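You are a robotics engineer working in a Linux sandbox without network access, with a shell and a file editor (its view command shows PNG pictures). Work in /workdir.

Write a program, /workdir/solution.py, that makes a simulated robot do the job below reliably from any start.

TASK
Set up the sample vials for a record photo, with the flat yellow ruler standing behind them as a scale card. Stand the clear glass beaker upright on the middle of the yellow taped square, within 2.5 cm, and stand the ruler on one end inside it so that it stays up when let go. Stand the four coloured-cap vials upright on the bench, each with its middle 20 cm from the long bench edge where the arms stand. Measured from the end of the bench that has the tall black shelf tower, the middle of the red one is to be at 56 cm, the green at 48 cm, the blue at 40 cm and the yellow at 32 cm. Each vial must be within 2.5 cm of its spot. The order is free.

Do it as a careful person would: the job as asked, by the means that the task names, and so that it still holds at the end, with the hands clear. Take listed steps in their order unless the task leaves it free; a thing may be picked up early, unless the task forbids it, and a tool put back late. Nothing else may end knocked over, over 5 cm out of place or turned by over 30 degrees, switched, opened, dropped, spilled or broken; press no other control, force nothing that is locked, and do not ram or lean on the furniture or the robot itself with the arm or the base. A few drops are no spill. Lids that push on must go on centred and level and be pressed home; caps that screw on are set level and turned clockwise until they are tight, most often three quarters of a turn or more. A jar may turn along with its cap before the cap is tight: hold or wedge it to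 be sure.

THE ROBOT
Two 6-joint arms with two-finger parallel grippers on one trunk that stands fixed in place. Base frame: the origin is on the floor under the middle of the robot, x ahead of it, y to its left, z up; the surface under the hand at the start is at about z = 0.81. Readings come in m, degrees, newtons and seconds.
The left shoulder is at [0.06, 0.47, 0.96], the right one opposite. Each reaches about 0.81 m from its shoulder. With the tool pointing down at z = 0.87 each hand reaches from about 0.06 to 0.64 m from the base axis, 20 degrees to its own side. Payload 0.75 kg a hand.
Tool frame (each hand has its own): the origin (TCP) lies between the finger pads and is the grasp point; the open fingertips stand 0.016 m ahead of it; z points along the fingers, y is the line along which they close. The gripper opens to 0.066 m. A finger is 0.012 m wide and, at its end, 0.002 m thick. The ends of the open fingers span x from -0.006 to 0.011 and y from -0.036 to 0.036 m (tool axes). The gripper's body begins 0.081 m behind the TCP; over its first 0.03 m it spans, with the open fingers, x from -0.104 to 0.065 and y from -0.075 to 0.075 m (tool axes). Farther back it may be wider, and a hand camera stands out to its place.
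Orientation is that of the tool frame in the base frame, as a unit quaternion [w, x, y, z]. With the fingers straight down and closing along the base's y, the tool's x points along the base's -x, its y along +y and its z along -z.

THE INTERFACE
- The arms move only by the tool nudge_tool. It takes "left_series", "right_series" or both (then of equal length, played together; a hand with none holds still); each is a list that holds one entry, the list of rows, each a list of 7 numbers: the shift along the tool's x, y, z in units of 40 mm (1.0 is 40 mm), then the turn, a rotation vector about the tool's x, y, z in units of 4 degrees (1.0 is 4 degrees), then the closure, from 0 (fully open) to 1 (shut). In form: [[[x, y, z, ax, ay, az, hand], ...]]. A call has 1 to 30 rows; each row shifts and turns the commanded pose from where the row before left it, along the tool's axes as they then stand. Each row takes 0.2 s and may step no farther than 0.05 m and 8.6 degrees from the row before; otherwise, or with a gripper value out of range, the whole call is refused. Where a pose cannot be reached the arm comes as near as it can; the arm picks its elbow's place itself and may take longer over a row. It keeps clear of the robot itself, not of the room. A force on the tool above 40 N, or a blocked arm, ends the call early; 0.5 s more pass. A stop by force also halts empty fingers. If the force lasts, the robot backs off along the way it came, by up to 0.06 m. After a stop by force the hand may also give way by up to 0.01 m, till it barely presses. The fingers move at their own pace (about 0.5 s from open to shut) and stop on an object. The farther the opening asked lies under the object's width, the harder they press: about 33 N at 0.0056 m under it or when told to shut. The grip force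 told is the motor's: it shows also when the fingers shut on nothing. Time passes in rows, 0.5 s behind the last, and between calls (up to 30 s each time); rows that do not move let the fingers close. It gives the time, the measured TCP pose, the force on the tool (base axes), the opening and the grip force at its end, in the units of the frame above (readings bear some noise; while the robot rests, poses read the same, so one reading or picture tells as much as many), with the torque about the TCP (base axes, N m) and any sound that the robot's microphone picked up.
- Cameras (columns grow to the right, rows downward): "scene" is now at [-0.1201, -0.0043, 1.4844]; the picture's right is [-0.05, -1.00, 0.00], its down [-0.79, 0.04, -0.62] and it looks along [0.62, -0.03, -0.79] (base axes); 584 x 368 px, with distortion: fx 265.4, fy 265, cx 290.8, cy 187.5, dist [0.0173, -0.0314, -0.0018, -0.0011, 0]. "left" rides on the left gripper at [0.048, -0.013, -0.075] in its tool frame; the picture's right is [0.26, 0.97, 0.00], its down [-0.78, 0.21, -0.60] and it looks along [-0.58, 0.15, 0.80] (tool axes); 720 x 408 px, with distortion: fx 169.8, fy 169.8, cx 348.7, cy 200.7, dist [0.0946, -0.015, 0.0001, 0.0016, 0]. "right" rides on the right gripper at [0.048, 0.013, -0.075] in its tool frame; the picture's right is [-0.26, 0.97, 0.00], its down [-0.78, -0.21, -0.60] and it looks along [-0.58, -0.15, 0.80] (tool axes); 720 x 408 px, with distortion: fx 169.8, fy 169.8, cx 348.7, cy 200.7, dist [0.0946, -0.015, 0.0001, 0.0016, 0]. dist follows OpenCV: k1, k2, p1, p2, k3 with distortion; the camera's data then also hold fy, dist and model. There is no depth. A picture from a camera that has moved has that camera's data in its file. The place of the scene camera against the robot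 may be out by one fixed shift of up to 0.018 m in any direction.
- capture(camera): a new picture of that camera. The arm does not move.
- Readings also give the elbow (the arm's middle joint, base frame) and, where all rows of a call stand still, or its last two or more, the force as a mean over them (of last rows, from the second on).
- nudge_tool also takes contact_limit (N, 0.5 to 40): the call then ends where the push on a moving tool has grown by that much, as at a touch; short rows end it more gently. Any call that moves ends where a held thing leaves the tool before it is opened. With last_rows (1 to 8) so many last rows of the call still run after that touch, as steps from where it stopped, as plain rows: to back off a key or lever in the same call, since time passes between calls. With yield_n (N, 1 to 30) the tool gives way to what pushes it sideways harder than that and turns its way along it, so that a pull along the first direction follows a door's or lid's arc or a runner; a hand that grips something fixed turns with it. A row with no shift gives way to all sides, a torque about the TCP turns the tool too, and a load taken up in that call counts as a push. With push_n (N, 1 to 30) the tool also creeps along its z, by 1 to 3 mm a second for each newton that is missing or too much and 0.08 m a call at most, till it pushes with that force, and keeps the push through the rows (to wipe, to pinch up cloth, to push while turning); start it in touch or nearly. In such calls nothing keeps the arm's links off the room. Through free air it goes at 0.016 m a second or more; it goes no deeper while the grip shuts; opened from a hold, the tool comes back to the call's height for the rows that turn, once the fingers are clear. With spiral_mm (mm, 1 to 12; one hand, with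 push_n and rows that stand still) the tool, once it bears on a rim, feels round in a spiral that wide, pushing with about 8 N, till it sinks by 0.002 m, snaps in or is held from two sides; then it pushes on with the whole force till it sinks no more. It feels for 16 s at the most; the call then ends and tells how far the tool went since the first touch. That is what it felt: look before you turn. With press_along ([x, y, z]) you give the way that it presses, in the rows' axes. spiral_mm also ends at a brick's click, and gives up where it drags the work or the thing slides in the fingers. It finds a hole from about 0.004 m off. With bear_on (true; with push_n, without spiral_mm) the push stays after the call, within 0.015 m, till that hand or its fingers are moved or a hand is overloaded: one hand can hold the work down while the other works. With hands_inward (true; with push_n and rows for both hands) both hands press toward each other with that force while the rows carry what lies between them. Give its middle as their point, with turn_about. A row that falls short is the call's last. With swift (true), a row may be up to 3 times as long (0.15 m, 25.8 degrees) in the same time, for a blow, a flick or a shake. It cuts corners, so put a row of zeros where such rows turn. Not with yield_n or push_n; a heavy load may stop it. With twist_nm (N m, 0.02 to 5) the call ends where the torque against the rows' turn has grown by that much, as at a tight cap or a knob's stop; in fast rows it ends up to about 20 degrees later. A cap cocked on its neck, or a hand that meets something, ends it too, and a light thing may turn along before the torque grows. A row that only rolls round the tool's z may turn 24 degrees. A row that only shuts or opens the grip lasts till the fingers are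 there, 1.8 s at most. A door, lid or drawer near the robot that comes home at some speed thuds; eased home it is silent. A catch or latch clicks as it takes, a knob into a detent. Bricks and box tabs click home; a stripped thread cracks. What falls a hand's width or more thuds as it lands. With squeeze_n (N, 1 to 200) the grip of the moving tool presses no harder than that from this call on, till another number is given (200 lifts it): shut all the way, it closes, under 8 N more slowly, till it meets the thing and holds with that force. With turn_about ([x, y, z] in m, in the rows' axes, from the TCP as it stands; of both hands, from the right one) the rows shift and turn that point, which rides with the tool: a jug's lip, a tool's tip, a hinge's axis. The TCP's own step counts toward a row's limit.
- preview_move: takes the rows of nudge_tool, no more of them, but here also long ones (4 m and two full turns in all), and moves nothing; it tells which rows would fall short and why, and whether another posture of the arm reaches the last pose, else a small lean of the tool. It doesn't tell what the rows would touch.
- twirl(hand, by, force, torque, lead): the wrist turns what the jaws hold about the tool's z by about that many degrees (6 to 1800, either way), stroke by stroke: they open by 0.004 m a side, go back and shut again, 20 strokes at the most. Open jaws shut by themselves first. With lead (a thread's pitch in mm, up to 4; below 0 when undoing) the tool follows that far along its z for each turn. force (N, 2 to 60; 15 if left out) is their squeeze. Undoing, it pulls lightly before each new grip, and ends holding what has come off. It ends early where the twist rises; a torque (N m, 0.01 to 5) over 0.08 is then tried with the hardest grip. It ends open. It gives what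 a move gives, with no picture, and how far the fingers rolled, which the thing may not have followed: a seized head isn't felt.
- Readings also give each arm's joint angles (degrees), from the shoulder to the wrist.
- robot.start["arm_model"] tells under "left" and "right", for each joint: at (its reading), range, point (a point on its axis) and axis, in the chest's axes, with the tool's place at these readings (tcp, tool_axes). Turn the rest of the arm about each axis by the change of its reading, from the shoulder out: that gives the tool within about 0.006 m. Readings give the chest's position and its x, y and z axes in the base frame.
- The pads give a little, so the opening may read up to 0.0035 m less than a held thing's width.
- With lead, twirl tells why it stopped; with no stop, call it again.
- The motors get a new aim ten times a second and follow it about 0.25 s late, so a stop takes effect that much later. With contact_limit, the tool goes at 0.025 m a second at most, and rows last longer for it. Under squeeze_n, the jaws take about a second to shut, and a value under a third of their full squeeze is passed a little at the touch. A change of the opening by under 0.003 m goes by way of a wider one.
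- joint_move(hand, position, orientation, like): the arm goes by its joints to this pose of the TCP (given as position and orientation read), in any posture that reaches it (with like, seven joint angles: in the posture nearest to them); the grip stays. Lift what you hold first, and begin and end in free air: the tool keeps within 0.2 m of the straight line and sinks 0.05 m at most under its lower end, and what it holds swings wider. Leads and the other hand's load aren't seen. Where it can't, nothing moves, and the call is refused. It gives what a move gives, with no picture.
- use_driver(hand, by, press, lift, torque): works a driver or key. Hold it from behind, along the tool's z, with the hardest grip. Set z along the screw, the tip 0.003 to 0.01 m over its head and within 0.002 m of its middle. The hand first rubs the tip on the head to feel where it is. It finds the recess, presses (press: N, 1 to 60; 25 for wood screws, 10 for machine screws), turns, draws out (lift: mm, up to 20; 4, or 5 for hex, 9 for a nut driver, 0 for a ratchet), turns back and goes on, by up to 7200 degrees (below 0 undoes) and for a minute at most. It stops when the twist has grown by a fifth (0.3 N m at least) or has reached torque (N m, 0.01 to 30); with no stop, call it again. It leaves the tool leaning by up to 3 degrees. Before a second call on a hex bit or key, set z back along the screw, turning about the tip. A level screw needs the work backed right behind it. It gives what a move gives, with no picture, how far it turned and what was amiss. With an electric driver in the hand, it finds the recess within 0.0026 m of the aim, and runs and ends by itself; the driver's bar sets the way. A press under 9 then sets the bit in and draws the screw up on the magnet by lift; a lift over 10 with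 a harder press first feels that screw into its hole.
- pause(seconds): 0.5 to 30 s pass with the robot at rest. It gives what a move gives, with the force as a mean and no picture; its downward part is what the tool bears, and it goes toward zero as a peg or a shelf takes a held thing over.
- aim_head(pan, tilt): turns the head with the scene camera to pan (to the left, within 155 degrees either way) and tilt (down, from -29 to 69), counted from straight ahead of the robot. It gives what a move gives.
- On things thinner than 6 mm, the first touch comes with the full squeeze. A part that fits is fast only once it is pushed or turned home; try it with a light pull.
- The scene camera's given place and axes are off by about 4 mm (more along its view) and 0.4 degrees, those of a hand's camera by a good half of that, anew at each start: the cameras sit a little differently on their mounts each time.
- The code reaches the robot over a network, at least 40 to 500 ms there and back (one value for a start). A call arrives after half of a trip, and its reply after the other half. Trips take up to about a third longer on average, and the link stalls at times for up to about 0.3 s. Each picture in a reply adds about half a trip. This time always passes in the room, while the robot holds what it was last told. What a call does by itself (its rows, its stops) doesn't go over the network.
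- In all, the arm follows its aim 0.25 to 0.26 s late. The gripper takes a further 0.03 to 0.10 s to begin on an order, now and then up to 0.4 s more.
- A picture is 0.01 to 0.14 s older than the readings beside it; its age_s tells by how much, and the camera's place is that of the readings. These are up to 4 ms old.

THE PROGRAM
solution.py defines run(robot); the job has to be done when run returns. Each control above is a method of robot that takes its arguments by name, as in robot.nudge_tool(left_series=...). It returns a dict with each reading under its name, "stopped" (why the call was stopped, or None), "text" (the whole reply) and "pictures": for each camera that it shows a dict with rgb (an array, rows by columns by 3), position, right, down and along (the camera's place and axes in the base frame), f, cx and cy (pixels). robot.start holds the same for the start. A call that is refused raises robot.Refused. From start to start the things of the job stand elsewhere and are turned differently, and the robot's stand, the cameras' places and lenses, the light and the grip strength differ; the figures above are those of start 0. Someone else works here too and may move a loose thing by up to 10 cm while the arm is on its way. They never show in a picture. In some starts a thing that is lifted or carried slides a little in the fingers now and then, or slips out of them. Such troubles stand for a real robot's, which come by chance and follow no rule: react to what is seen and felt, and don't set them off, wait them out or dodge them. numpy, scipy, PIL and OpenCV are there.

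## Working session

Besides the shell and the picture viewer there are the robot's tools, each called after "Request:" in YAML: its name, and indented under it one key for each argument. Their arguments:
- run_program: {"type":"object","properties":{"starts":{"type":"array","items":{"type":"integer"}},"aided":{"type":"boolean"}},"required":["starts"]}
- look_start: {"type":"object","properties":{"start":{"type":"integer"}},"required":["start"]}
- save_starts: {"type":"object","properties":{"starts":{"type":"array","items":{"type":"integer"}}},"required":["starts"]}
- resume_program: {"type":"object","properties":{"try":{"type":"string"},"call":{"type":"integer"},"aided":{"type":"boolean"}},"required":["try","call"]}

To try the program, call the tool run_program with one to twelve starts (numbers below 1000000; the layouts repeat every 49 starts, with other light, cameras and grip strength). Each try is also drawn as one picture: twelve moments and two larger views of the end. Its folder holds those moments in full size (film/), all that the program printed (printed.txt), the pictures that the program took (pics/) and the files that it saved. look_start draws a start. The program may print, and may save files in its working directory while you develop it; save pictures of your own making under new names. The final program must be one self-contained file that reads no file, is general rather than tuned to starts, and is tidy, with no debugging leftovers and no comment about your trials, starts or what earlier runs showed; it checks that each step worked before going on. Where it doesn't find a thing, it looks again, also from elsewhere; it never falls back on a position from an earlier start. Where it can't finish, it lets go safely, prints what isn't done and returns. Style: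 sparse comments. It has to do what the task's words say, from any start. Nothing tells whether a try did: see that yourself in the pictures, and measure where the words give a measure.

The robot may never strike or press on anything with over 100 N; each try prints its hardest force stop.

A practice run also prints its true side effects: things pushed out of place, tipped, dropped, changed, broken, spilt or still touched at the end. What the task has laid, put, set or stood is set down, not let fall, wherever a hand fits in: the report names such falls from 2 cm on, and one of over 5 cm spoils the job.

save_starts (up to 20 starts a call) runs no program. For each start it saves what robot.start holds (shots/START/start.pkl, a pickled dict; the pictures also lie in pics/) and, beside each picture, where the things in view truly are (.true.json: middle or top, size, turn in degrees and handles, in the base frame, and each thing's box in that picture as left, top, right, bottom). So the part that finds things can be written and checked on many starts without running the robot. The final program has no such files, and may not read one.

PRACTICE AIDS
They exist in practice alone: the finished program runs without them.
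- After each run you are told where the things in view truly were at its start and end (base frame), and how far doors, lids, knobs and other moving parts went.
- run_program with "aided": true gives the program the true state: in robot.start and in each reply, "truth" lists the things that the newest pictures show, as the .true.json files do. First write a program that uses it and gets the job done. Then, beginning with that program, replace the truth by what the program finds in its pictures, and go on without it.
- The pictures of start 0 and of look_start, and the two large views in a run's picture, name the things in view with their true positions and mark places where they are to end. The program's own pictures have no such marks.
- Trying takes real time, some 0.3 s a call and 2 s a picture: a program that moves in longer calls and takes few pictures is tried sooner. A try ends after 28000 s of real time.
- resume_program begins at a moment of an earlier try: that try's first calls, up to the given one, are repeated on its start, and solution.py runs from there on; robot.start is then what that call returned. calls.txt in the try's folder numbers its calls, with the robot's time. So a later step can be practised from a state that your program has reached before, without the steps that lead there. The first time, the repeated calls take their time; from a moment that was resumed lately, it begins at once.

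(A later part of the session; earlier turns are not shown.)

```bash
cd /workdir; wc -l src/*; cat src/a_base.py
```

```text
  356 src/a_base.py
  537 src/b_world.py
  237 src/c_plan.py
  100 src/d_hand.py
  247 src/e_job.py
 1477 total
"""Sets up four sample vials and a ruler standing in a beaker for a record photo.

One filter estimates the things on the bench together with the errors of the cameras and
the arms. Every grasp is aimed from fresh pictures, and every result is looked at again.
"""
import collections
import contextlib
import itertools

import cv2
import numpy as np
from scipy.spatial import cKDTree
from scipy.spatial.transform import Rotation

BENCH_Z = 0.81
ROW_FROM_EDGE = 0.20
ROW_FROM_END = {"red": 0.56, "green": 0.48, "blue": 0.40, "yellow": 0.32}

VIAL_H, VIAL_R, CAP_R, CAP_AT = 0.046, 0.0075, 0.0068, 0.0445
BEAKER_H, BEAKER_R = 0.095, 0.034
RULER_L, RULER_W, RULER_T = 0.312, 0.034, 0.003
TAPE_AT, TAPE_W = 0.049, 0.008
HUES = {"red": (0, 20), "yellow": (54, 29), "green": (138, 35), "blue": (213, 25)}

HANDS = ("left", "right")
OPEN, TIP = 0.066, 0.016
# Finger sections in the tool frame: z, x from, x to, then y from, y to beyond the pad.
FINGER = np.array([[0.016, -0.0055, 0.005, 0.0, 0.002],
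                   [-0.040, -0.017, 0.016, 0.005, 0.023],
                   [-0.055, -0.022, 0.023, 0.006, 0.027],
                   [-0.081, -0.022, 0.018, 0.007, 0.028]])
UP = np.array([0.0, 0.0, 1.0])


class Trouble(Exception):
    """A step did not go as planned."""


def unit(v):
    return v / np.maximum(np.linalg.norm(v, axis=-1, keepdims=True), 1e-12)


def turn(vector):
    return cv2.Rodrigues(np.array(vector, float))[0]


def turn_of(matrix):
    return Rotation.from_matrix(matrix).as_rotvec()


def heading(yaw):
    return np.stack([np.cos(yaw), np.sin(yaw), np.zeros_like(yaw, float)], -1)


def on_bench(xy, height=0.0):
    xy = np.asarray(xy, float)[..., :2]
    return np.concatenate([xy, np.full(xy.shape[:-1] + (1,), BENCH_Z + height)], -1)


def wrap(angle, period=2 * np.pi):
    return (angle + period / 2) % period - period / 2


def tool_axes(yaw, tilt):
    """The tool leaning from straight down by tilt, toward yaw; its fingers close level."""
    return turn(UP * yaw) @ turn([0, np.pi - tilt, 0])


def ruler_axes(state):
    return turn(UP * state[3]) @ turn([0, state[4], 0]) @ turn([state[5], 0, 0])


def compose(frame, pose):
    return frame[0] + frame[1] @ pose[0], frame[1] @ pose[1]


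def relative(frame, pose):
    return frame[1].T @ (pose[0] - frame[0]), frame[1].T @ pose[1]


def shifted(pose, vector):
    return pose[0] + vector, pose[1]


def carried(pose, points):
    return points @ pose[1].T + pose[0]


def facing(pose):
    return np.arctan2(-pose[1][0, 1], pose[1][1, 1])


def blend(a, b, share):
    return a[0] + share * (b[0] - a[0]), turn(share * turn_of(b[1] @ a[1].T)) @ a[1]


def trace(waypoints, step):
    """Poses after the first waypoint, at most step apart; a turn counts as a 0.25 m lever's arc."""
    poses = []
    for a, b in zip(waypoints, waypoints[1:]):
        length = max(np.linalg.norm(b[0] - a[0]), 0.25 * np.linalg.norm(turn_of(b[1] @ a[1].T)))
        count = int(np.ceil(length / step))
        poses += [blend(a, b, (k + 1) / count) for k in range(count)]
    return poses or [waypoints[-1]]


class Arm:
    """Kinematics of one arm, in radians and the base frame."""

    JOINTS = [0, 1, 3, 4, 5, 6]

    def __init__(self, model, chest):
        pick = lambda key: np.array(model[key], float)[self.JOINTS]
        self.zero, self.range = np.radians(pick("at")), np.radians(pick("range"))
        self.axes, self.points = unit(pick("axis")), pick("point") + chest
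        self.tcp = np.array(model["tcp"]) + chest
        self.tool = Rotation.from_matrix(np.array(model["tool_axes"]).T).as_matrix()
        self.shoulder = self.points[1]
        self.wrist_back = np.linalg.norm(self.tcp - self.points[4])
        self.links = np.linalg.norm(np.diff(self.points[[1, 2, 4]], axis=0), axis=1)

    def chain(self, q):
        R, t, axes, points = np.eye(3), np.zeros(3), [], []
        for axis, point, angle in zip(self.axes, self.points, q - self.zero):
            axes.append(R @ axis)
            points.append(R @ point + t)
            R = R @ turn(axis * angle)
            t = points[-1] - R @ point
        return R @ self.tcp + t, R @ self.tool, np.array(axes), np.array(points)

    def pose(self, q):
        return self.chain(q)[:2]

    def jacobian(self, q):
        p, _, axes, points = self.chain(q)
        return np.vstack([np.cross(axes, p - points).T, axes.T])

    def solve(self, p, R, q):
        q = np.array(q, float)
        for _ in range(40):
            here, now, axes, points = self.chain(q)
            error = np.r_[p - here, 0.2 * turn_of(R @ now.T)]
            if np.linalg.norm(error) < 2e-5:
                break
            J = np.vstack([np.cross(axes, here - points).T, 0.2 * axes.T])
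            step = np.linalg.solve(J.T @ J + 2e-5 * np.eye(6), J.T @ error)
            q += step / max(1.0, np.abs(step).max() / 0.3)
        return q

    def azimuth(self, p):
        return np.arctan2(p[1] - self.shoulder[1], p[0] - self.shoulder[0])

    def wrist(self, p, R):
        return p - self.wrist_back * R[:, 2] - self.shoulder

    def bend(self, p, R):
        """Angle between the forearm and the tool; the wrist is singular where it is zero."""
        wrist = self.wrist(p, R)
        length, (upper, fore) = np.linalg.norm(wrist), self.links
        cosine = np.clip((fore ** 2 + length ** 2 - upper ** 2) / (2 * fore * length), -1, 1)
        forearm = turn(unit(np.cross(UP, wrist)) * np.arccos(cosine)) @ unit(wrist)
        return np.arccos(np.clip(forearm @ R[:, 2], -1, 1))


class Picture:
    """A white-balanced picture with its lens; position and axes are the best known pose."""

    def __init__(self, camera, data):
        self.camera = camera
        self.position = self.read_position = np.array(data["position"], float)
        axes = np.array([data["right"], data["down"], data["along"]], float).T
        self.axes = self.read_axes = Rotation.from_matrix(axes).as_matrix()
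        self.f = np.array([data["f"], data.get("fy", data["f"])], float)
        self.centre = np.array([data["cx"], data["cy"]], float)
        self.dist = np.array(data.get("dist", np.zeros(5)), float)
        rgb = np.asarray(data["rgb"], np.float32)
        self.size = np.array(rgb.shape[1::-1])
        self.hidden = np.zeros(rgb.shape[:2], np.float32)
        self.widest = np.linalg.norm(self.rays([[0, 0], self.size], np.eye(3))[:, :2], axis=1).max()

        glare = np.clip((rgb[..., :2].min(2) - 235) / 15, 0, 1)
        grey = rgb.mean(2)
        low, high = np.percentile(grey, [15, 60])
        cast = np.median(rgb[(grey >= low) & (grey <= high)], axis=0) + 1.0
        rgb = rgb * (cast.mean() / cast)
        self.grey = rgb.mean(2)
        self.light = np.log(self.grey + 12.0)
        self.warmth = (rgb @ [0.5, 0.5, -0.6]).astype(np.float32)
        rgb = cv2.GaussianBlur(rgb, (0, 0), 0.6)
        hue = cv2.cvtColor(rgb, cv2.COLOR_RGB2HSV)[..., 0]
        chroma, value = rgb.max(2) - rgb.min(2), rgb.max(2)
        self.tint, self.vivid = {}, {}
        for name, (middle, half) in HUES.items():
            fits = np.clip(3.0 - 3.0 * np.abs(wrap(hue - middle, 360.0)) / half + 0.75, 0, 1)
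            self.tint[name] = (chroma * fits).astype(np.float32)
            self.vivid[name] = self.tint[name] / (value + 50.0)
        self.yellowish = np.maximum(np.clip(self.vivid["yellow"] / 0.15, 0, 1), glare)
        self.cache = {}

    def project(self, points, pose=None):
        position, axes = pose or (self.position, self.axes)
        local = (points - position) @ axes
        depth = np.maximum(local[..., 2], 1e-6)
        x, y = local[..., 0] / depth, local[..., 1] / depth
        r2 = x * x + y * y
        beyond = r2 > 1.2 * self.widest ** 2
        r2 = np.where(beyond, 0.0, r2)
        k1, k2, p1, p2, k3 = self.dist
        gain = 1 + r2 * (k1 + r2 * (k2 + r2 * k3))
        bent = np.stack([x * gain + 2 * p1 * x * y + p2 * (r2 + 2 * x * x),
                         y * gain + 2 * p2 * x * y + p1 * (r2 + 2 * y * y)], -1)
        return np.where(beyond[..., None], -1e4, bent * self.f + self.centre)

    def rays(self, pixels, axes=None):
        flat = ((np.array(pixels, float) - self.centre) / self.f).reshape(-1, 1, 2)
        flat = cv2.undistortPointsIter(flat, np.eye(3), self.dist, None, None, (3, 50, 1e-8))
        return np.c_[flat[:, 0], np.ones(len(flat))] @ (self.axes if axes is None else axes).T

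    def at_height(self, pixel, height):
        ray = self.rays([pixel])[0]
        return self.position + ray * (BENCH_Z + height - self.position[2]) / min(ray[2], -1e-3)

    def sample(self, image, pixels, outside=0.0):
        flat = np.asarray(pixels, np.float32).reshape(-1, 2)
        grid = np.resize(flat, (len(flat) // 1024 + 1, 1024, 2))
        values = cv2.remap(image, grid, None, cv2.INTER_LINEAR, borderValue=(outside,) * 4)
        return values.reshape((-1,) + image.shape[2:])[:len(flat)].reshape(
            np.shape(pixels)[:-1] + image.shape[2:])

    def shows(self, pixels, margin=3):
        inside = ((pixels > margin) & (pixels < self.size - 1 - margin)).all(-1)
        return inside & (self.sample(self.hidden, pixels) < 0.5)

    def hide(self, points):
        pixels = self.project(points)
        pixels = pixels[pixels[:, 0] > -5e3]
        if len(pixels) > 2:
            hull = cv2.convexHull(pixels.round().astype(np.int32))
            cv2.fillConvexPoly(self.hidden, hull, 1.0)
            cv2.polylines(self.hidden, [hull], True, 1.0, 7)

    def normals(self, points, along, outward=None):
        """Unit normals in the picture of lines through the points."""
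        pixels = self.project(points)
        tangent = unit(self.project(points + 1e-4 * along) - pixels)
        normal = np.stack([-tangent[..., 1], tangent[..., 0]], -1)
        if outward is not None:
            out = self.project(points + 1e-4 * outward) - pixels
            normal *= np.sign((normal * out).sum(-1, keepdims=True))
        return normal

    def pixel_size(self, points):
        """Pixels per metre at the points, across the line of sight."""
        sight = unit(points - self.position)
        first = unit(np.cross(sight, self.axes[:, 1]))
        steps = [self.project(points + 1e-3 * way) - self.project(points)
                 for way in (first, np.cross(sight, first))]
        return np.sqrt(np.abs(np.linalg.det(np.stack(steps, -1)))) / 1e-3

    def blobs(self, colour):
        """Rows of column, row, diameter and vividness of the round patches of a cap colour."""
        if colour not in self.cache:
            tint, vivid = self.tint[colour], self.vivid[colour]
            crest = cv2.dilate(tint, np.ones((7, 7), np.uint8))
            mask = (vivid > 0.085) & (tint > 0.45 * crest)
            count, labels, stats, _ = cv2.connectedComponentsWithStats(mask.astype(np.uint8))
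            found = []
            for label in range(1, count):
                left, top, width, height, area = stats[label]
                if area < 3 or max(width, height) > 70:
                    continue
                box = np.s_[top:top + height, left:left + width]
                rows, columns = np.nonzero(labels[box] == label)
                weight = tint[box][rows, columns]
                vividness = np.percentile(vivid[box][rows, columns], 80)
                middle = np.array([columns @ weight, rows @ weight]) / weight.sum()
                if area > 30:
                    shape = cv2.moments(cv2.convexHull(np.c_[columns, rows].astype(np.int32)))
                    if shape["m00"] > 15:
                        middle = np.array([shape["m10"], shape["m01"]]) / shape["m00"]
                        area = shape["m00"] + width + height
                if vividness > 0.12 and max(width, height) < 2.2 * np.sqrt(area) + 1:
                    found.append([*(middle + [left, top]), np.sqrt(area * 4 / np.pi), vividness])
            self.cache[colour] = np.array(found).reshape(-1, 4)
        return self.cache[colour]

    def gaps(self, name):
        """Each pixel's distance from the nearest one that may belong to the named thing."""
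        mask = np.zeros(self.hidden.shape, np.uint8)
        if name in HUES:
            columns, rows = self.blobs(name)[:, :2].round().astype(int).T
            mask[rows, columns] = 1
        else:
            crest = cv2.dilate(self.warmth, np.ones((5, 5)))
            mask[(self.yellowish > 0.7) & (self.warmth > 0.6 * crest)] = 1
            if name == "ruler":
                mask -= cv2.erode(mask, np.ones((3, 3), np.uint8))
        return np.minimum(cv2.distanceTransform(1 - mask, cv2.DIST_L2, 3), 1e3)

    def grain(self):
        """Per pixel, the fine edges' direction as a doubled angle, and how faint they are."""
        if "grain" not in self.cache:
            light = cv2.GaussianBlur(self.light, (0, 0), 0.6)
            gx, gy = (cv2.Scharr(light, cv2.CV_32F, k, 1 - k) for k in (1, 0))
            tensor = cv2.GaussianBlur(np.dstack([gx * gx - gy * gy, 2 * gx * gy, gx * gx + gy * gy]),
                                      (0, 0), 0.9)
            floor = 6.0 * np.median(tensor[..., 2][self.hidden < 0.5][::7])
            contrast = cv2.morphologyEx(cv2.GaussianBlur(self.light, (0, 0), 1.2), cv2.MORPH_GRADIENT, np.ones((5, 5)))
            self.cache["grain"] = np.dstack([tensor[..., :2] / (tensor[..., 2:] + floor) * (1 - self.hidden[..., None]),
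                                             np.clip((0.8 - contrast) / 0.3, 0, 1)])
        return self.cache["grain"]

    def edginess(self, points, along, faint):
        """How well edges run along lines through the points, and which points the picture shows."""
        pixels, normal = self.project(points), self.normals(points, along)
        grain = self.sample(self.grain(), pixels)
        fit = (grain[..., 0] * (normal[..., 0] ** 2 - normal[..., 1] ** 2)
               + grain[..., 1] * 2 * normal[..., 0] * normal[..., 1])
        return fit * (grain[..., 2] if faint else 1), self.shows(pixels)


class Belief:
    """A Gaussian over named blocks of numbers."""

    def __init__(self):
        self.mean, self.cov, self.index = np.zeros(0), np.zeros((0, 0)), {}

    def __getitem__(self, name):
        return self.mean[self.index[name]]

    def reset(self, name, mean, spread):
        if name not in self.index:
            self.index[name] = len(self.mean) + np.arange(len(mean))
            self.mean, self.cov = np.pad(self.mean, (0, len(mean))), np.pad(self.cov, (0, len(mean)))
        index = self.index[name]
        self.mean[index] = mean
        self.cov[index], self.cov[:, index] = 0.0, 0.0
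        self.cov[np.ix_(index, index)] = spread if np.ndim(spread) == 2 else np.diag(np.square(spread))

    def fade(self, name, keep, sigma):
        index = self.index[name]
        self.mean[index] *= keep
        self.cov[index] *= keep
        self.cov[:, index] *= keep
        self.cov[index, index] += (1 - keep ** 2) * np.square(sigma)

    def gain(self, index, J):
        """Kalman gain for rows J over the numbers at index, scaled to unit noise."""
        inner = np.eye(len(index)) + J.T @ J @ self.cov[np.ix_(index, index)]
        return self.cov[:, index] @ np.linalg.solve(inner, J.T)

    def absorb(self, index, J, innovation):
        gain = self.gain(index, J)
        self.mean += gain @ innovation
        self.cov -= gain @ J @ self.cov[index]
        self.cov = (self.cov + self.cov.T) / 2
```

```bash
cd /workdir; cat src/b_world.py
```

```text
BEAKER_MARKS = np.vstack([BEAKER_R * heading(np.arange(4) * np.pi / 2) + BEAKER_H * UP, 0.5 * BEAKER_H * UP, 0 * UP])


def rectangle(half_x, half_y, count_x, count_y):
    """Points on a rectangle's sides, with the directions along and out of them."""
    points, outward = [], []
    for side in (-1, 1):
        for s in (np.arange(count_x) + 0.5) / count_x * 2 - 1:
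            points.append([0.9 * s * half_x, side * half_y, 0])
            outward.append([0, side, 0])
        for s in (np.arange(count_y) + 0.5) / count_y * 2 - 1:
            points.append([side * half_x, 0.9 * s * half_y, 0])
            outward.append([side, 0, 0])
    return np.array(points), np.array(outward, float)


def finger_points(opening, side, steps=4):
    depths = np.concatenate([np.linspace(a, b, steps, endpoint=False)
                             for a, b in zip(FINGER[:-1, 0], FINGER[1:, 0])] + [FINGER[-1:, 0]])
    x0, x1, y0, y1 = (np.interp(-depths, -FINGER[:, 0], FINGER[:, k]) for k in range(1, 5))
    return np.stack([np.c_[x, side * (opening / 2 + y), depths]
                     for x in (x0, (x0 + x1) / 2, x1) for y in (y0, y1)], 1)


def bench_view(picture, height, step, x_range=(0.10, 0.90), y_range=(-0.80, 0.80)):
    xs, ys = np.arange(*x_range, step), np.arange(*y_range, step)
    return xs, ys, picture.project(on_bench(np.stack(np.meshgrid(xs, ys, indexing="ij"), -1), height))


def match_yellow(picture, pattern, reach, yaws):
    """Best place and yaw of a flat yellow pattern on the bench, and how well it fits (0 to 1)."""
    step = 0.003
    xs, ys, pixels = bench_view(picture, 0.001, step)
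    yellow = np.clip(picture.sample(picture.vivid["yellow"], pixels) / 0.15 - 0.8, 0, 1)
    span = np.arange(-int(reach / step), int(reach / step) + 1) * step
    dx, dy = np.meshgrid(span, span, indexing="ij")
    best = (-np.inf, None)
    for yaw in yaws:
        inside, around = pattern(np.abs(dx * np.cos(yaw) + dy * np.sin(yaw)),
                                 np.abs(dy * np.cos(yaw) - dx * np.sin(yaw)))
        kernel = (inside / inside.sum() - around / around.sum()).astype(np.float32)
        score = cv2.filter2D(yellow, -1, kernel, borderType=cv2.BORDER_CONSTANT)
        i, j = np.unravel_index(score.argmax(), score.shape)
        best = max(best, (score[i, j], (xs[i], ys[j], yaw)), key=lambda b: b[0])
    return np.array(best[1]), best[0]


def square_pattern(a, b):
    ring = np.abs(np.maximum(a, b) - TAPE_AT)
    return ring < 0.005, (ring > 0.010) & (ring < 0.020)


def ruler_pattern(a, b):
    out = np.maximum(a - RULER_L / 2, b - RULER_W / 2)
    return out < 0, (out > 0.003) & (out < 0.018)


def vial_score(pictures, colour, cap, axis):
    """Evidence for a coloured cap with a pale body leading from it against the axis."""
    total = 0.0
    for picture in pictures:
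        pixel = picture.project(cap)
        if not picture.shows(pixel):
            continue
        scale = picture.pixel_size(cap)
        blobs = picture.blobs(colour)
        size = blobs[:, 2] / (2 * CAP_R * scale + 0.8)
        off = np.linalg.norm(blobs[:, :2] - pixel, axis=1) / (1.5 + 0.003 * scale)
        match = np.exp(-0.5 * off ** 2 - 0.5 * (np.log(size) / 0.35) ** 2).max(initial=0.0)
        body = cap - np.outer([0.016, 0.023, 0.030], axis)
        side = 0.014 * unit(np.cross(axis, cap - picture.position))
        middle, *beside = (picture.sample(picture.light, picture.project(body + k * side)).mean()
                           for k in (0, -1, 1))
        pale = np.clip(middle - np.mean(beside), -0.3, 0.7) + np.clip(middle - max(beside), -0.3, 0.3)
        total += match * (0.6 + pale) - 0.2 * (1 - match)
    return total


def beaker_score(picture, feet, faint=False):
    """Evidence for an upright beaker's rim, base and walls, even all round, at each of the feet.

    With faint, only edges as weak as those of far-off glass count.
    """
    feet = feet[:, None]
    level = (picture.position - feet) * [1, 1, 0]
    toward, aside = unit(level), np.cross(UP, unit(level))
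    angles = (np.arange(32)[:, None] + 0.5) * np.pi / 16
    ring = np.cos(angles) * toward + np.sin(angles) * aside
    cosine = BEAKER_R / np.maximum(np.linalg.norm(level, axis=-1, keepdims=True), 1.01 * BEAKER_R)
    walls = [np.linspace(0.010, BEAKER_H - 0.010, 8)[:, None] * UP
             + (BEAKER_R - 0.0005) * (cosine * toward + side * np.sqrt(1 - cosine ** 2) * aside) for side in (-1, 1)]
    points = feet + np.concatenate([(BEAKER_R + 0.0005) * ring + (BEAKER_H - 0.0015) * UP,
                                    (BEAKER_R - 0.002) * ring + 0.002 * UP, *walls], 1)
    along = np.concatenate([np.cross(UP, ring)] * 2 + [np.broadcast_to(UP, ring[:, :16].shape)], 1)
    edges, shown = picture.edginess(points, along, faint)
    arcs, shown = (values.reshape(-1, 20, 4).mean(2) for values in (edges, shown))
    weights = np.repeat([0.35 / 8, 0.25 / 8, 0.4 / 4], [8, 8, 4]) * (np.ones_like(shown) if faint else 0.15 + 0.85 * shown)
    weights /= weights.sum(1, keepdims=True)
    mean = (arcs * weights).sum(1)
    return mean - 0.4 * np.sqrt(((arcs - mean[:, None]) ** 2 * weights).sum(1))


def best_near(score, centre, reach, step):
    """The highest score on a grid round the centre, refined once, and where it is."""
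    for _ in range(2):
        spans = [np.arange(-round(r / step), round(r / step) + 1) * step for r in reach]
        grid = centre + np.array(list(itertools.product(*spans)))
        scores = score(grid)
        centre, reach, step = grid[scores.argmax()], np.minimum(reach, step), step / 3
    return scores.max(), centre


def standing_ruler(beaker, yaw, lean, height=0.0):
    """The ruler's pose when it leans toward yaw with its foot over the beaker's floor."""
    axes = turn(UP * yaw) @ turn([0, lean - np.pi / 2, 0])
    foot = on_bench(beaker, 0.003 + height) - min(0.047 * np.tan(lean), 0.024) * heading(yaw)
    return foot + RULER_L / 2 * axes[:, 0], axes


class World:
    """What is known of the bench, the things on it and the robot's own errors.

    Blocks: "scene" (turn, shift), per hand its joint offsets and a posture-dependent "sway"
    (turn, shift), "square" and "bench" (x, y, yaw), "ruler" (place, yaw, pitch, roll),
    "beaker" (x, y) and per vial the place of its cap.
    """

    SCENE = np.r_[np.radians([0.4] * 3), [0.008] * 3]
    SWAY = np.r_[np.radians([0.4] * 3), [0.0015] * 3]

    def __init__(self, start):
        self.belief = Belief()
        self.belief.reset("scene", np.zeros(6), self.SCENE)
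        self.arms, self.mounts, self.posture = {}, {}, {}
        self.placed, self.lying, self.ruler_hand = set(), {}, None
        self.false_beakers = []
        for hand in HANDS:
            arm = self.arms[hand] = Arm(start["arm_model"][hand], np.array(start["chest position"]))
            picture = Picture(hand, start["pictures"][hand])
            self.mounts[hand] = (arm.tool.T @ (picture.position - start[hand + "_position"]),
                                 arm.tool.T @ picture.axes)
            self.posture[hand] = arm.zero
            shift = arm.jacobian(arm.zero)[:3] / 0.010
            self.belief.reset(hand, np.zeros(6), np.linalg.inv(
                shift.T @ shift + np.eye(6) / np.radians(4.0) ** 2))
            self.belief.reset(hand + " sway", np.zeros(6), self.SWAY)

    def hand_pose(self, hand, q, state=None):
        state = state or self.belief
        p, R = self.arms[hand].pose(q + state[hand])
        sway = state[hand + " sway"]
        return p + sway[3:], turn(sway[:3]) @ R

    def joints_for(self, hand, p, R, near):
        offsets, sway = self.belief[hand], self.belief[hand + " sway"]
        return self.arms[hand].solve(p - sway[3:], turn(-sway[:3]) @ R, near + offsets) - offsets

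    def camera_pose(self, picture, state=None):
        state = state or self.belief
        if picture.camera == "scene":
            error = state["scene"]
            return picture.read_position + error[3:], picture.read_axes @ turn(error[:3])
        p, R = self.hand_pose(picture.camera, picture.joints, state)
        place, axes = self.mounts[picture.camera]
        return p + R @ place, R @ axes

    def note_posture(self, hand, q, keep=1.0):
        moved = np.linalg.norm(q - self.posture[hand])
        self.belief.fade(hand + " sway", keep * np.exp(-moved / 0.8), self.SWAY)
        self.posture[hand] = q

    def ruler_pose(self, state=None):
        state = state or self.belief
        pose = state["ruler"][:3], ruler_axes(state["ruler"])
        if self.ruler_hand:
            return compose(self.hand_pose(self.ruler_hand, self.posture[self.ruler_hand], state), pose)
        return pose

    def frame(self, name):
        """A thing's pose: the ruler's middle with x along it, else the foot with z along the axis."""
        if name == "ruler":
            return self.ruler_pose()
        if self.lying.get(name) is None:
            return on_bench(self.belief[name]), np.eye(3)
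        axis = heading(self.lying[name])
        return (on_bench(self.belief[name], VIAL_R) - (CAP_AT - 0.003) * axis,
                np.column_stack([-UP, np.cross(UP, axis), axis]))

    def admit(self, camera, data, opening=OPEN):
        picture = Picture(camera, data)
        if camera != "scene":
            place, axes = self.mounts[camera]
            R = picture.read_axes @ axes.T
            picture.joints = self.arms[camera].solve(picture.read_position - R @ place, R, self.posture[camera])
            picture.opening = opening
            self.note_posture(camera, picture.joints, 0.98)
        self.repose(picture)
        if camera != "scene":
            p, R = self.hand_pose(camera, picture.joints)
            for side in (-1, 1):
                sections = finger_points(opening, side) @ R.T + p
                picture.hide(sections[:5].reshape(-1, 3))
                picture.hide(sections[4:].reshape(-1, 3))
        return picture

    def repose(self, picture):
        picture.position, picture.axes = self.camera_pose(picture)

    def outline(self, name, state, eye):
        """Points on the edges of a flat thing, with the directions along and out of them."""
        values = state[name]
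        if name == "square":
            points, outward = rectangle(TAPE_AT, TAPE_AT, 6, 6)
            R, origin = turn(UP * values[2]), on_bench(values)
        elif name == "ruler":
            points, outward = rectangle(RULER_L / 2, RULER_W / 2, 14, 4)
            origin, R = self.ruler_pose(state)
            sight = R.T @ (eye - origin) - points
            points[:, 2] = -RULER_T / 2 * np.sign(sight[:, 2]) * np.clip(
                20 * (unit(sight) * outward).sum(1), -1, 1)
        else:
            points = np.array([[x, 0, 0] for x in np.arange(1, 13) * 0.03]
                              + [[0, y, 0] for y in np.arange(1, 25) * 0.04])
            outward = np.repeat([[0, -1.0, 0], [-1.0, 0, 0]], [12, 24], axis=0)
            R, origin = turn(UP * values[2]), on_bench(values)
        return points @ R.T + origin, np.cross(UP, outward) @ R.T, outward @ R.T

    def linearise(self, picture, names, mean):
        """Pixels of the named things' points, and their slopes against the blocks involved."""
        camera = picture.camera
        mounts = {camera, self.ruler_hand or camera}
        blocks = sorted(mounts) + [hand + " sway" for hand in HANDS if hand in mounts] + names
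        state = {name: mean[self.belief.index[name]] for name in blocks}
        pose = self.camera_pose(picture, state)

        def points_of(name):
            if name in HUES:
                return state[name][None]
            if name == "beaker":
                return on_bench(state[name]) + BEAKER_MARKS
            return self.outline(name, state, pose[0])[0]

        points = {name: points_of(name) for name in names}
        stack = lambda parts: np.vstack(list(parts.values()))
        pixels = picture.project(stack(points), pose)
        slopes = []
        for block in blocks:
            for k in range(len(state[block])):
                state[block][k] += 1e-6
                changed = {name: points_of(name) for name in names
                           if name == block or (name == "ruler" and self.ruler_hand)}
                eye = pose if block in names else self.camera_pose(picture, state)
                moved = picture.project(stack({**points, **changed}), eye)
                slopes.append((moved - pixels) / 1e-6)
                state[block][k] -= 1e-6
        owner = np.repeat(names, [len(points[name]) for name in names])
        index = np.concatenate([self.belief.index[block] for block in blocks])
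        picture.position, picture.axes = pose
        return pixels, np.clip(np.stack(slopes, -1), -1e5, 1e5), owner, index, state

    def in_view(self, picture, name, state, pixels):
        shown = picture.shows(pixels)
        if name == "bench":
            points, _, outward = self.outline(name, state, picture.position)
            shown &= ((picture.position - points) * outward).sum(1) < 0.04
        return shown

    def rough_fit(self, picture, names):
        """A first guess of the belief's mean that lays the things on patches of their colour."""
        belief = self.belief
        pixels, J, owner, index, state = self.linearise(picture, names, belief.mean)
        usable = ((pixels > -60) & (pixels < picture.size + 60)).all(1)
        if "bench" in names:
            usable[owner == "bench"] = self.in_view(picture, "bench", state, pixels[owner == "bench"])
            outward = picture.normals(*self.outline("bench", state, picture.position))[usable[owner == "bench"]]
        if not usable.any():
            return belief.mean
        pixels, J, owner = pixels[usable], J[usable], owner[usable]
        worth = np.where(np.isin(owner, list(HUES)), 1.0, 0.1)

        # The search runs over standard deviations, along the directions that move the picture most.
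        values, vectors = np.linalg.eigh(belief.cov[np.ix_(index, index)])
        values, vectors = values[values > 1e-12], vectors[:, values > 1e-12]
        slopes = J @ (vectors * np.sqrt(values))
        weighted = (slopes * np.sqrt(worth * (0.05 + picture.shows(pixels)))[:, None, None]).reshape(-1, len(values))
        _, strength, ways = np.linalg.svd(weighted, full_matrices=False)
        slopes = slopes @ ways.T
        gaps = {name: picture.gaps(name) for name in set(owner) - {"bench"}}
        random, best = np.random.default_rng(0), np.zeros((1, len(ways)))
        for width, count in ((9, 4000), (5, 2000), (3, 1500), (2, 1000), (1.5, 600)):
            if width == 9:
                spread = np.minimum(strength / strength[:3].min(), 1) * random.choice([0.7, 1.5, 3.0], (count, 1))
            else:
                spread = np.minimum(width / strength, 0.15 * strength) * random.uniform(0.2, 1, (count, 1))
            draws = best[random.integers(len(best), size=count)]
            draws = np.vstack([best, draws + np.minimum(spread, 3 if width == 9 else 1) * random.standard_normal(draws.shape)])
            moved = pixels + np.einsum("pak,dk->dpa", slopes, draws, optimize=True)
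            near = np.zeros(moved.shape[:2])
            for name in set(owner):
                part = moved[:, owner == name]
                if name == "bench":
                    inner, outer = (picture.sample(picture.light, part + k * outward) for k in (-width, width))
                    near[:, owner == name] = np.clip(outer - inner, 0, 0.7)
                else:
                    near[:, owner == name] = 1 / (1 + (picture.sample(gaps[name], part, 1e3) / width) ** 2)
            score = np.where(picture.shows(moved), near, 0.25) @ worth - 0.015 * (draws ** 2).sum(1)
            best = draws[np.argsort(-score)[:int(2 * width ** 1.5)]]
        return belief.mean + belief.cov[:, index] @ (vectors / np.sqrt(values)) @ ways.T @ best[0]

    def find_edges(self, picture, name, pixels, state, gate):
        """Normals of a thing's outline, how far out the picture has it, and where it does."""
        points, along, outward = self.outline(name, state, picture.position)
        normal = picture.normals(points, along, outward)
        steps = np.arange(-gate - 2, gate + 3.0)
        line = pixels[:, None] + steps[:, None] * normal[:, None]
        image = -picture.grey if name == "bench" else picture.warmth
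        aside = lambda k: picture.sample(image, line + (k * normal)[:, None])
        if name == "square":
            half = ((picture.project(points + TAPE_W / 2 * outward) - pixels) * normal).sum(1, keepdims=True)
            half = np.clip(half, 0.5, 12)
            response = (aside(-0.6 * half) + aside(0.6 * half) - aside(-half - 1.5) - aside(half + 1.5)) / 2
        else:
            response = aside(-0.75) - aside(0.75)
        peak = (response / (1 + 0.5 * (steps / gate) ** 2))[:, 2:-2].argmax(1) + 2
        rows = np.arange(len(peak))[:, None]
        window = peak[:, None] + np.arange(-2, 3)
        top = response[rows[:, 0], peak]
        weight = np.maximum(response[rows, window] - 0.5 * top[:, None], 0) + 1e-9
        offset = (weight * steps[window]).sum(1) / weight.sum(1)
        found = picture.shows(pixels + offset[:, None] * normal)
        if name == "bench":
            return normal, offset, found & (top > 25)
        inside = pixels + (offset[:, None] - 1.5 * (name == "ruler")) * normal
        return normal, offset, found & (top > 12) & (picture.sample(picture.yellowish, inside) > 0.5)

    def track(self, picture, names=None):
        """Fits the belief to a picture. Gives, for each thing in view, the share that was seen."""
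        belief = self.belief
        names = [name for name in ("square", "ruler", "bench", *HUES)
                 if name in self.placed and (names is None or name in names)]
        if not names:
            return {}
        mean = self.rough_fit(picture, names)
        for gate in (6, 4, 3, 3):
            pixels, J, owner, index, state = self.linearise(picture, names, mean)
            rows, misses, seen = [np.zeros((0, len(index)))], [np.zeros(0)], {}
            for name in names:
                mine = owner == name
                shown = self.in_view(picture, name, state, pixels[mine])
                if not shown.any():
                    continue
                if name in HUES:
                    scale = picture.pixel_size(state[name])
                    blobs = picture.blobs(name)
                    blobs = blobs[np.abs(np.log(blobs[:, 2] / (2 * CAP_R * scale + 0.8))) < 0.55]
                    gaps = np.linalg.norm(blobs[:, :2] - pixels[mine], axis=1)
                    seen[name] = float(gaps.min(initial=np.inf) < gate + 0.003 * scale)
                    if not seen[name]:
                        continue
                    slope, miss = J[mine][0], blobs[gaps.argmin(), :2] - pixels[mine][0]
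                    sigma, outlier = 0.4 + 0.0005 * scale, np.linalg.norm(miss)
                else:
                    normal, offset, found = self.find_edges(picture, name, pixels[mine], state, gate)
                    found &= shown
                    seen[name] = (found & (np.abs(offset) < 1.5)).sum() / max(shown.sum(), 6)
                    if gate == 3 and seen[name] < 0.2:
                        continue
                    slope, miss = np.einsum("pa,pak->pk", normal, J[mine])[found], offset[found]
                    sigma, outlier = 0.8, miss
                weight = np.ones(len(miss)) / sigma / np.sqrt(1 + (outlier / (0.5 * gate * sigma)) ** 2)
                rows.append(slope * weight[:, None])
                misses.append(miss * weight)
            rows = np.vstack(rows)
            innovation = np.concatenate(misses) + rows @ (mean - belief.mean)[index]
            mean = belief.mean + belief.gain(index, rows) @ innovation
        belief.absorb(index, rows, innovation)
        self.repose(picture)
        return seen

    def track_beaker(self, picture, reach):
        """Fits the belief to the beaker's outline in a close picture, if it is there."""
        believed = on_bench(self.belief["beaker"])
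        score, foot = best_near(lambda feet: beaker_score(picture, feet) - 400 * (feet[:, 2] - BENCH_Z) ** 2,
                                believed, [reach] * 3, reach / 9)
        if score < 0.23:
            self.false_beakers.append(believed)
            return False
        marks = foot + BEAKER_MARKS
        found = picture.project(marks)
        pixels, J, _, index, _ = self.linearise(picture, ["beaker"], self.belief.mean)
        usable = picture.shows(found, -40) & (pixels[:, 0] > -5e3)
        sigma = (1.0 + 0.002 * picture.pixel_size(marks))[usable, None]
        self.belief.absorb(index, (J[usable] / sigma[..., None]).reshape(-1, len(index)),
                           ((found - pixels)[usable] / sigma).ravel())
        self.repose(picture)
        return True

    def put(self, name, mean, spread):
        self.belief.reset(name, mean, spread)
        self.placed.add(name)

    def stand(self, name, xy):
        self.lying[name] = None
        if name == "beaker":
            self.put(name, xy[:2], [0.004, 0.004])
        else:
            self.put(name, on_bench(xy, CAP_AT), [0.005, 0.005, 0.001])

    def loosen(self, name, spread=(0.002, 0.002)):
        """Widens a block's uncertainty, as for a thing that may have been nudged."""
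        index = self.belief.index[name][:len(spread)]
        self.belief.cov[index, index] += np.square(spread)

    def loosen_grip(self):
        """Allows for the held ruler having slid along its length or swung between the pads."""
        along = np.r_[ruler_axes(self.belief["ruler"])[:, 0], 0, 0, 0]
        index = self.belief.index["ruler"]
        self.belief.cov[np.ix_(index, index)] += np.outer(along, along) * 0.012 ** 2
        self.loosen("ruler", [0.002, 0.0, 0.002, 0.02, 0.05, 0.03])

    def put_ruler(self, pose, spread, hand=None):
        """Notes the ruler's pose: in the base frame, or in the frame of the hand that holds it."""
        self.ruler_hand = hand
        self.put("ruler", np.r_[pose[0], Rotation.from_matrix(pose[1]).as_euler("ZYX")], spread)

    def find_square(self, picture):
        place, fit = match_yellow(picture, square_pattern, 0.10, np.radians(np.arange(-42, 45, 6)))
        if fit > 0.3:
            self.put("square", place, [0.02, 0.02, 0.06])

    def find_lying_ruler(self, picture):
        place, fit = match_yellow(picture, ruler_pattern, 0.18, np.radians(np.arange(0, 180, 3)))
        if fit > 0.6:
            self.put_ruler((on_bench(place, RULER_T / 2), turn(UP * place[2])),
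                           [0.008, 0.008, 0.0002, 0.03, 0.001, 0.001])
        else:
            self.placed.discard("ruler")

    def find_standing_ruler(self, pictures):
        if "beaker" not in self.placed:
            return False
        line = np.outer(np.linspace(-0.05, 0.145, 14), [1, 0, 0])
        poses = [standing_ruler(self.belief["beaker"], yaw, lean)
                 for yaw in np.radians(np.arange(0, 360, 4)) for lean in np.radians(np.arange(20, 39, 3))]
        points = np.array([carried(pose, line) for pose in poses])
        score = 0.0
        for picture in pictures:
            pixels = picture.project(points)
            yellow = picture.sample(picture.yellowish, pixels)
            score += np.where(picture.shows(pixels), yellow, 0.5).mean(1) / len(pictures)
        if score.max() > 0.62:
            self.put_ruler(poses[score.argmax()], [0.008, 0.008, 0.004, 0.1, 0.05, 0.1])
        return score.max() > 0.62

    def ruler_stands(self):
        middle, axes = self.ruler_pose()
        foot = middle - RULER_L / 2 * axes[:, 0]
        return ("beaker" in self.placed and axes[2, 0] > 0.7 and foot[2] < BENCH_Z + 0.025
                and np.linalg.norm(foot[:2] - self.belief["beaker"]) < BEAKER_R + 0.008)

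    def find_border(self, picture, out, spans):
        """Strength and distance from the square of the first straight rise to the wide, pale floor."""
        distances = np.arange(0.09, 0.9, 0.002)
        points = on_bench(self.belief["square"]) + distances[:, None, None] * out + np.outer(spans, np.cross(UP, out))
        pixels = [picture.project(points + k * out) for k in (-0.004, 0.004, 0.05)]
        inner, outer, beyond = (picture.sample(picture.light, where) for where in pixels)
        beyond = np.where(picture.shows(pixels[2]), beyond, outer)
        rise = np.clip(np.minimum(outer, beyond) - inner, 0, 1) * picture.shows(pixels[0]) * picture.shows(pixels[1])
        if "ruler" in self.placed:
            middle, axes = self.ruler_pose()
            rise *= (np.abs((points - middle) @ axes)[..., :2] > [RULER_L / 2 + 0.015, RULER_W / 2 + 0.015]).any(-1)
        score = np.convolve(np.sort(rise, axis=1)[:, 3:-3].mean(1), np.ones(3) / 3, "same")
        first = np.argmax(score > 0.25)
        peak = first + score[first:first + 6].argmax()
        return score[peak], distances[peak]

    def find_bench(self, scene, overhead):
        """Finds the corner of the near edge and the tower's end, which is on the robot's right."""
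        square, along = self.belief["square"], np.linspace(-0.15, 0.15, 16)
        end_fit, to_end, yaw = max((*self.find_border(scene, heading(yaw - np.pi / 2), along - 0.1), yaw)
                                   for yaw in square[2] + np.radians(np.arange(-4, 4.1, 0.5)))
        edges = [self.find_border(picture, -heading(yaw), along + middle)
                 for picture in overhead for middle in (-0.3, -0.15, 0.0, 0.15, 0.3)]
        edges = [distance for fit, distance in edges if fit > 0.25]
        agreeing = max(([d for d in edges if abs(d - one) < 0.015] for one in edges), key=len, default=[])
        if end_fit > 0.25 and len(agreeing) > max(1, len(edges) / 2):
            corner = on_bench(square) + to_end * heading(yaw - np.pi / 2) - np.mean(agreeing) * heading(yaw)
            self.put("bench", [*corner[:2], yaw], [0.012, 0.008, 0.015])

    def within_reach(self, point):
        return 0.15 < point[0] < 0.85 and min(
            np.linalg.norm((point - arm.shoulder)[:2]) for arm in self.arms.values()) < 0.80

    def best_vial(self, pictures, colour, may_lie=True):
        """The likeliest vial of a colour: its score, its cap's place and, if it lies, its yaw."""
        best = (-np.inf, None, None)
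        for picture in pictures:
            for blob in picture.blobs(colour):
                cap = picture.at_height(blob[:2], CAP_AT)
                if not (self.within_reach(cap) and picture.shows(blob[:2])):
                    continue
                options = [(vial_score(pictures, colour, cap, UP), cap, None)]
                cap = picture.at_height(blob[:2], VIAL_R)
                if may_lie and 0.5 < blob[2] / (2 * CAP_R * picture.pixel_size(cap) + 0.8) < 1.8:
                    options += [(vial_score(pictures, colour, cap, heading(yaw)) - 0.2, cap, yaw)
                                for yaw in np.radians(np.arange(0, 360, 15))]
                best = max([best] + options, key=lambda b: b[0])
        return best

    def find_vial(self, pictures, colour, may_lie=True):
        score, cap, yaw = self.best_vial(pictures, colour, may_lie)
        if score < 0.55:
            self.placed.discard(colour)
            return
        if colour not in self.placed or np.linalg.norm(cap - self.belief[colour]) > 0.007:
            self.put(colour, cap, [0.008, 0.008, 0.001])
        self.lying[colour] = yaw

    def find_beaker(self, pictures):
        """Picks the likeliest outline, favouring the last known place over those found empty."""
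        weights = np.array([3.0 if picture.camera == "scene" else 1.0 for picture in pictures])
        score = lambda feet, faint=True: weights @ [beaker_score(p, feet, faint) for p in pictures] / weights.sum()
        grid = on_bench(np.stack(np.meshgrid(np.arange(0.24, 0.85, 0.005), np.arange(-0.65, 0.65, 0.005)), -1))
        coarse = score(grid.reshape(-1, 3)).reshape(grid.shape[:2]).astype(np.float32)
        peaks = coarse == cv2.dilate(coarse, np.ones((9, 9), np.uint8))
        spots = [spot for spot in grid[peaks][np.argsort(-coarse[peaks])] if self.within_reach(spot)][:8]
        last = [on_bench(self.belief["beaker"])] if "beaker" in self.placed else []
        near = lambda foot, others: sum(np.linalg.norm(foot - other) < 0.025 for other in others)
        found = [best_near(score, spot, [0.006, 0.006, 0], 0.002) for spot in spots + last]
        merit, foot = max(((fit + 0.03 * near(foot, last) - 0.04 * near(foot, self.false_beakers), foot)
                           for fit, foot in found), key=lambda f: f[0])
        if merit > 0.06:
            self.stand("beaker", best_near(lambda feet: score(feet, False), foot, [0.006, 0.006, 0], 0.002)[1])
        else:
            self.placed.discard("beaker")
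```

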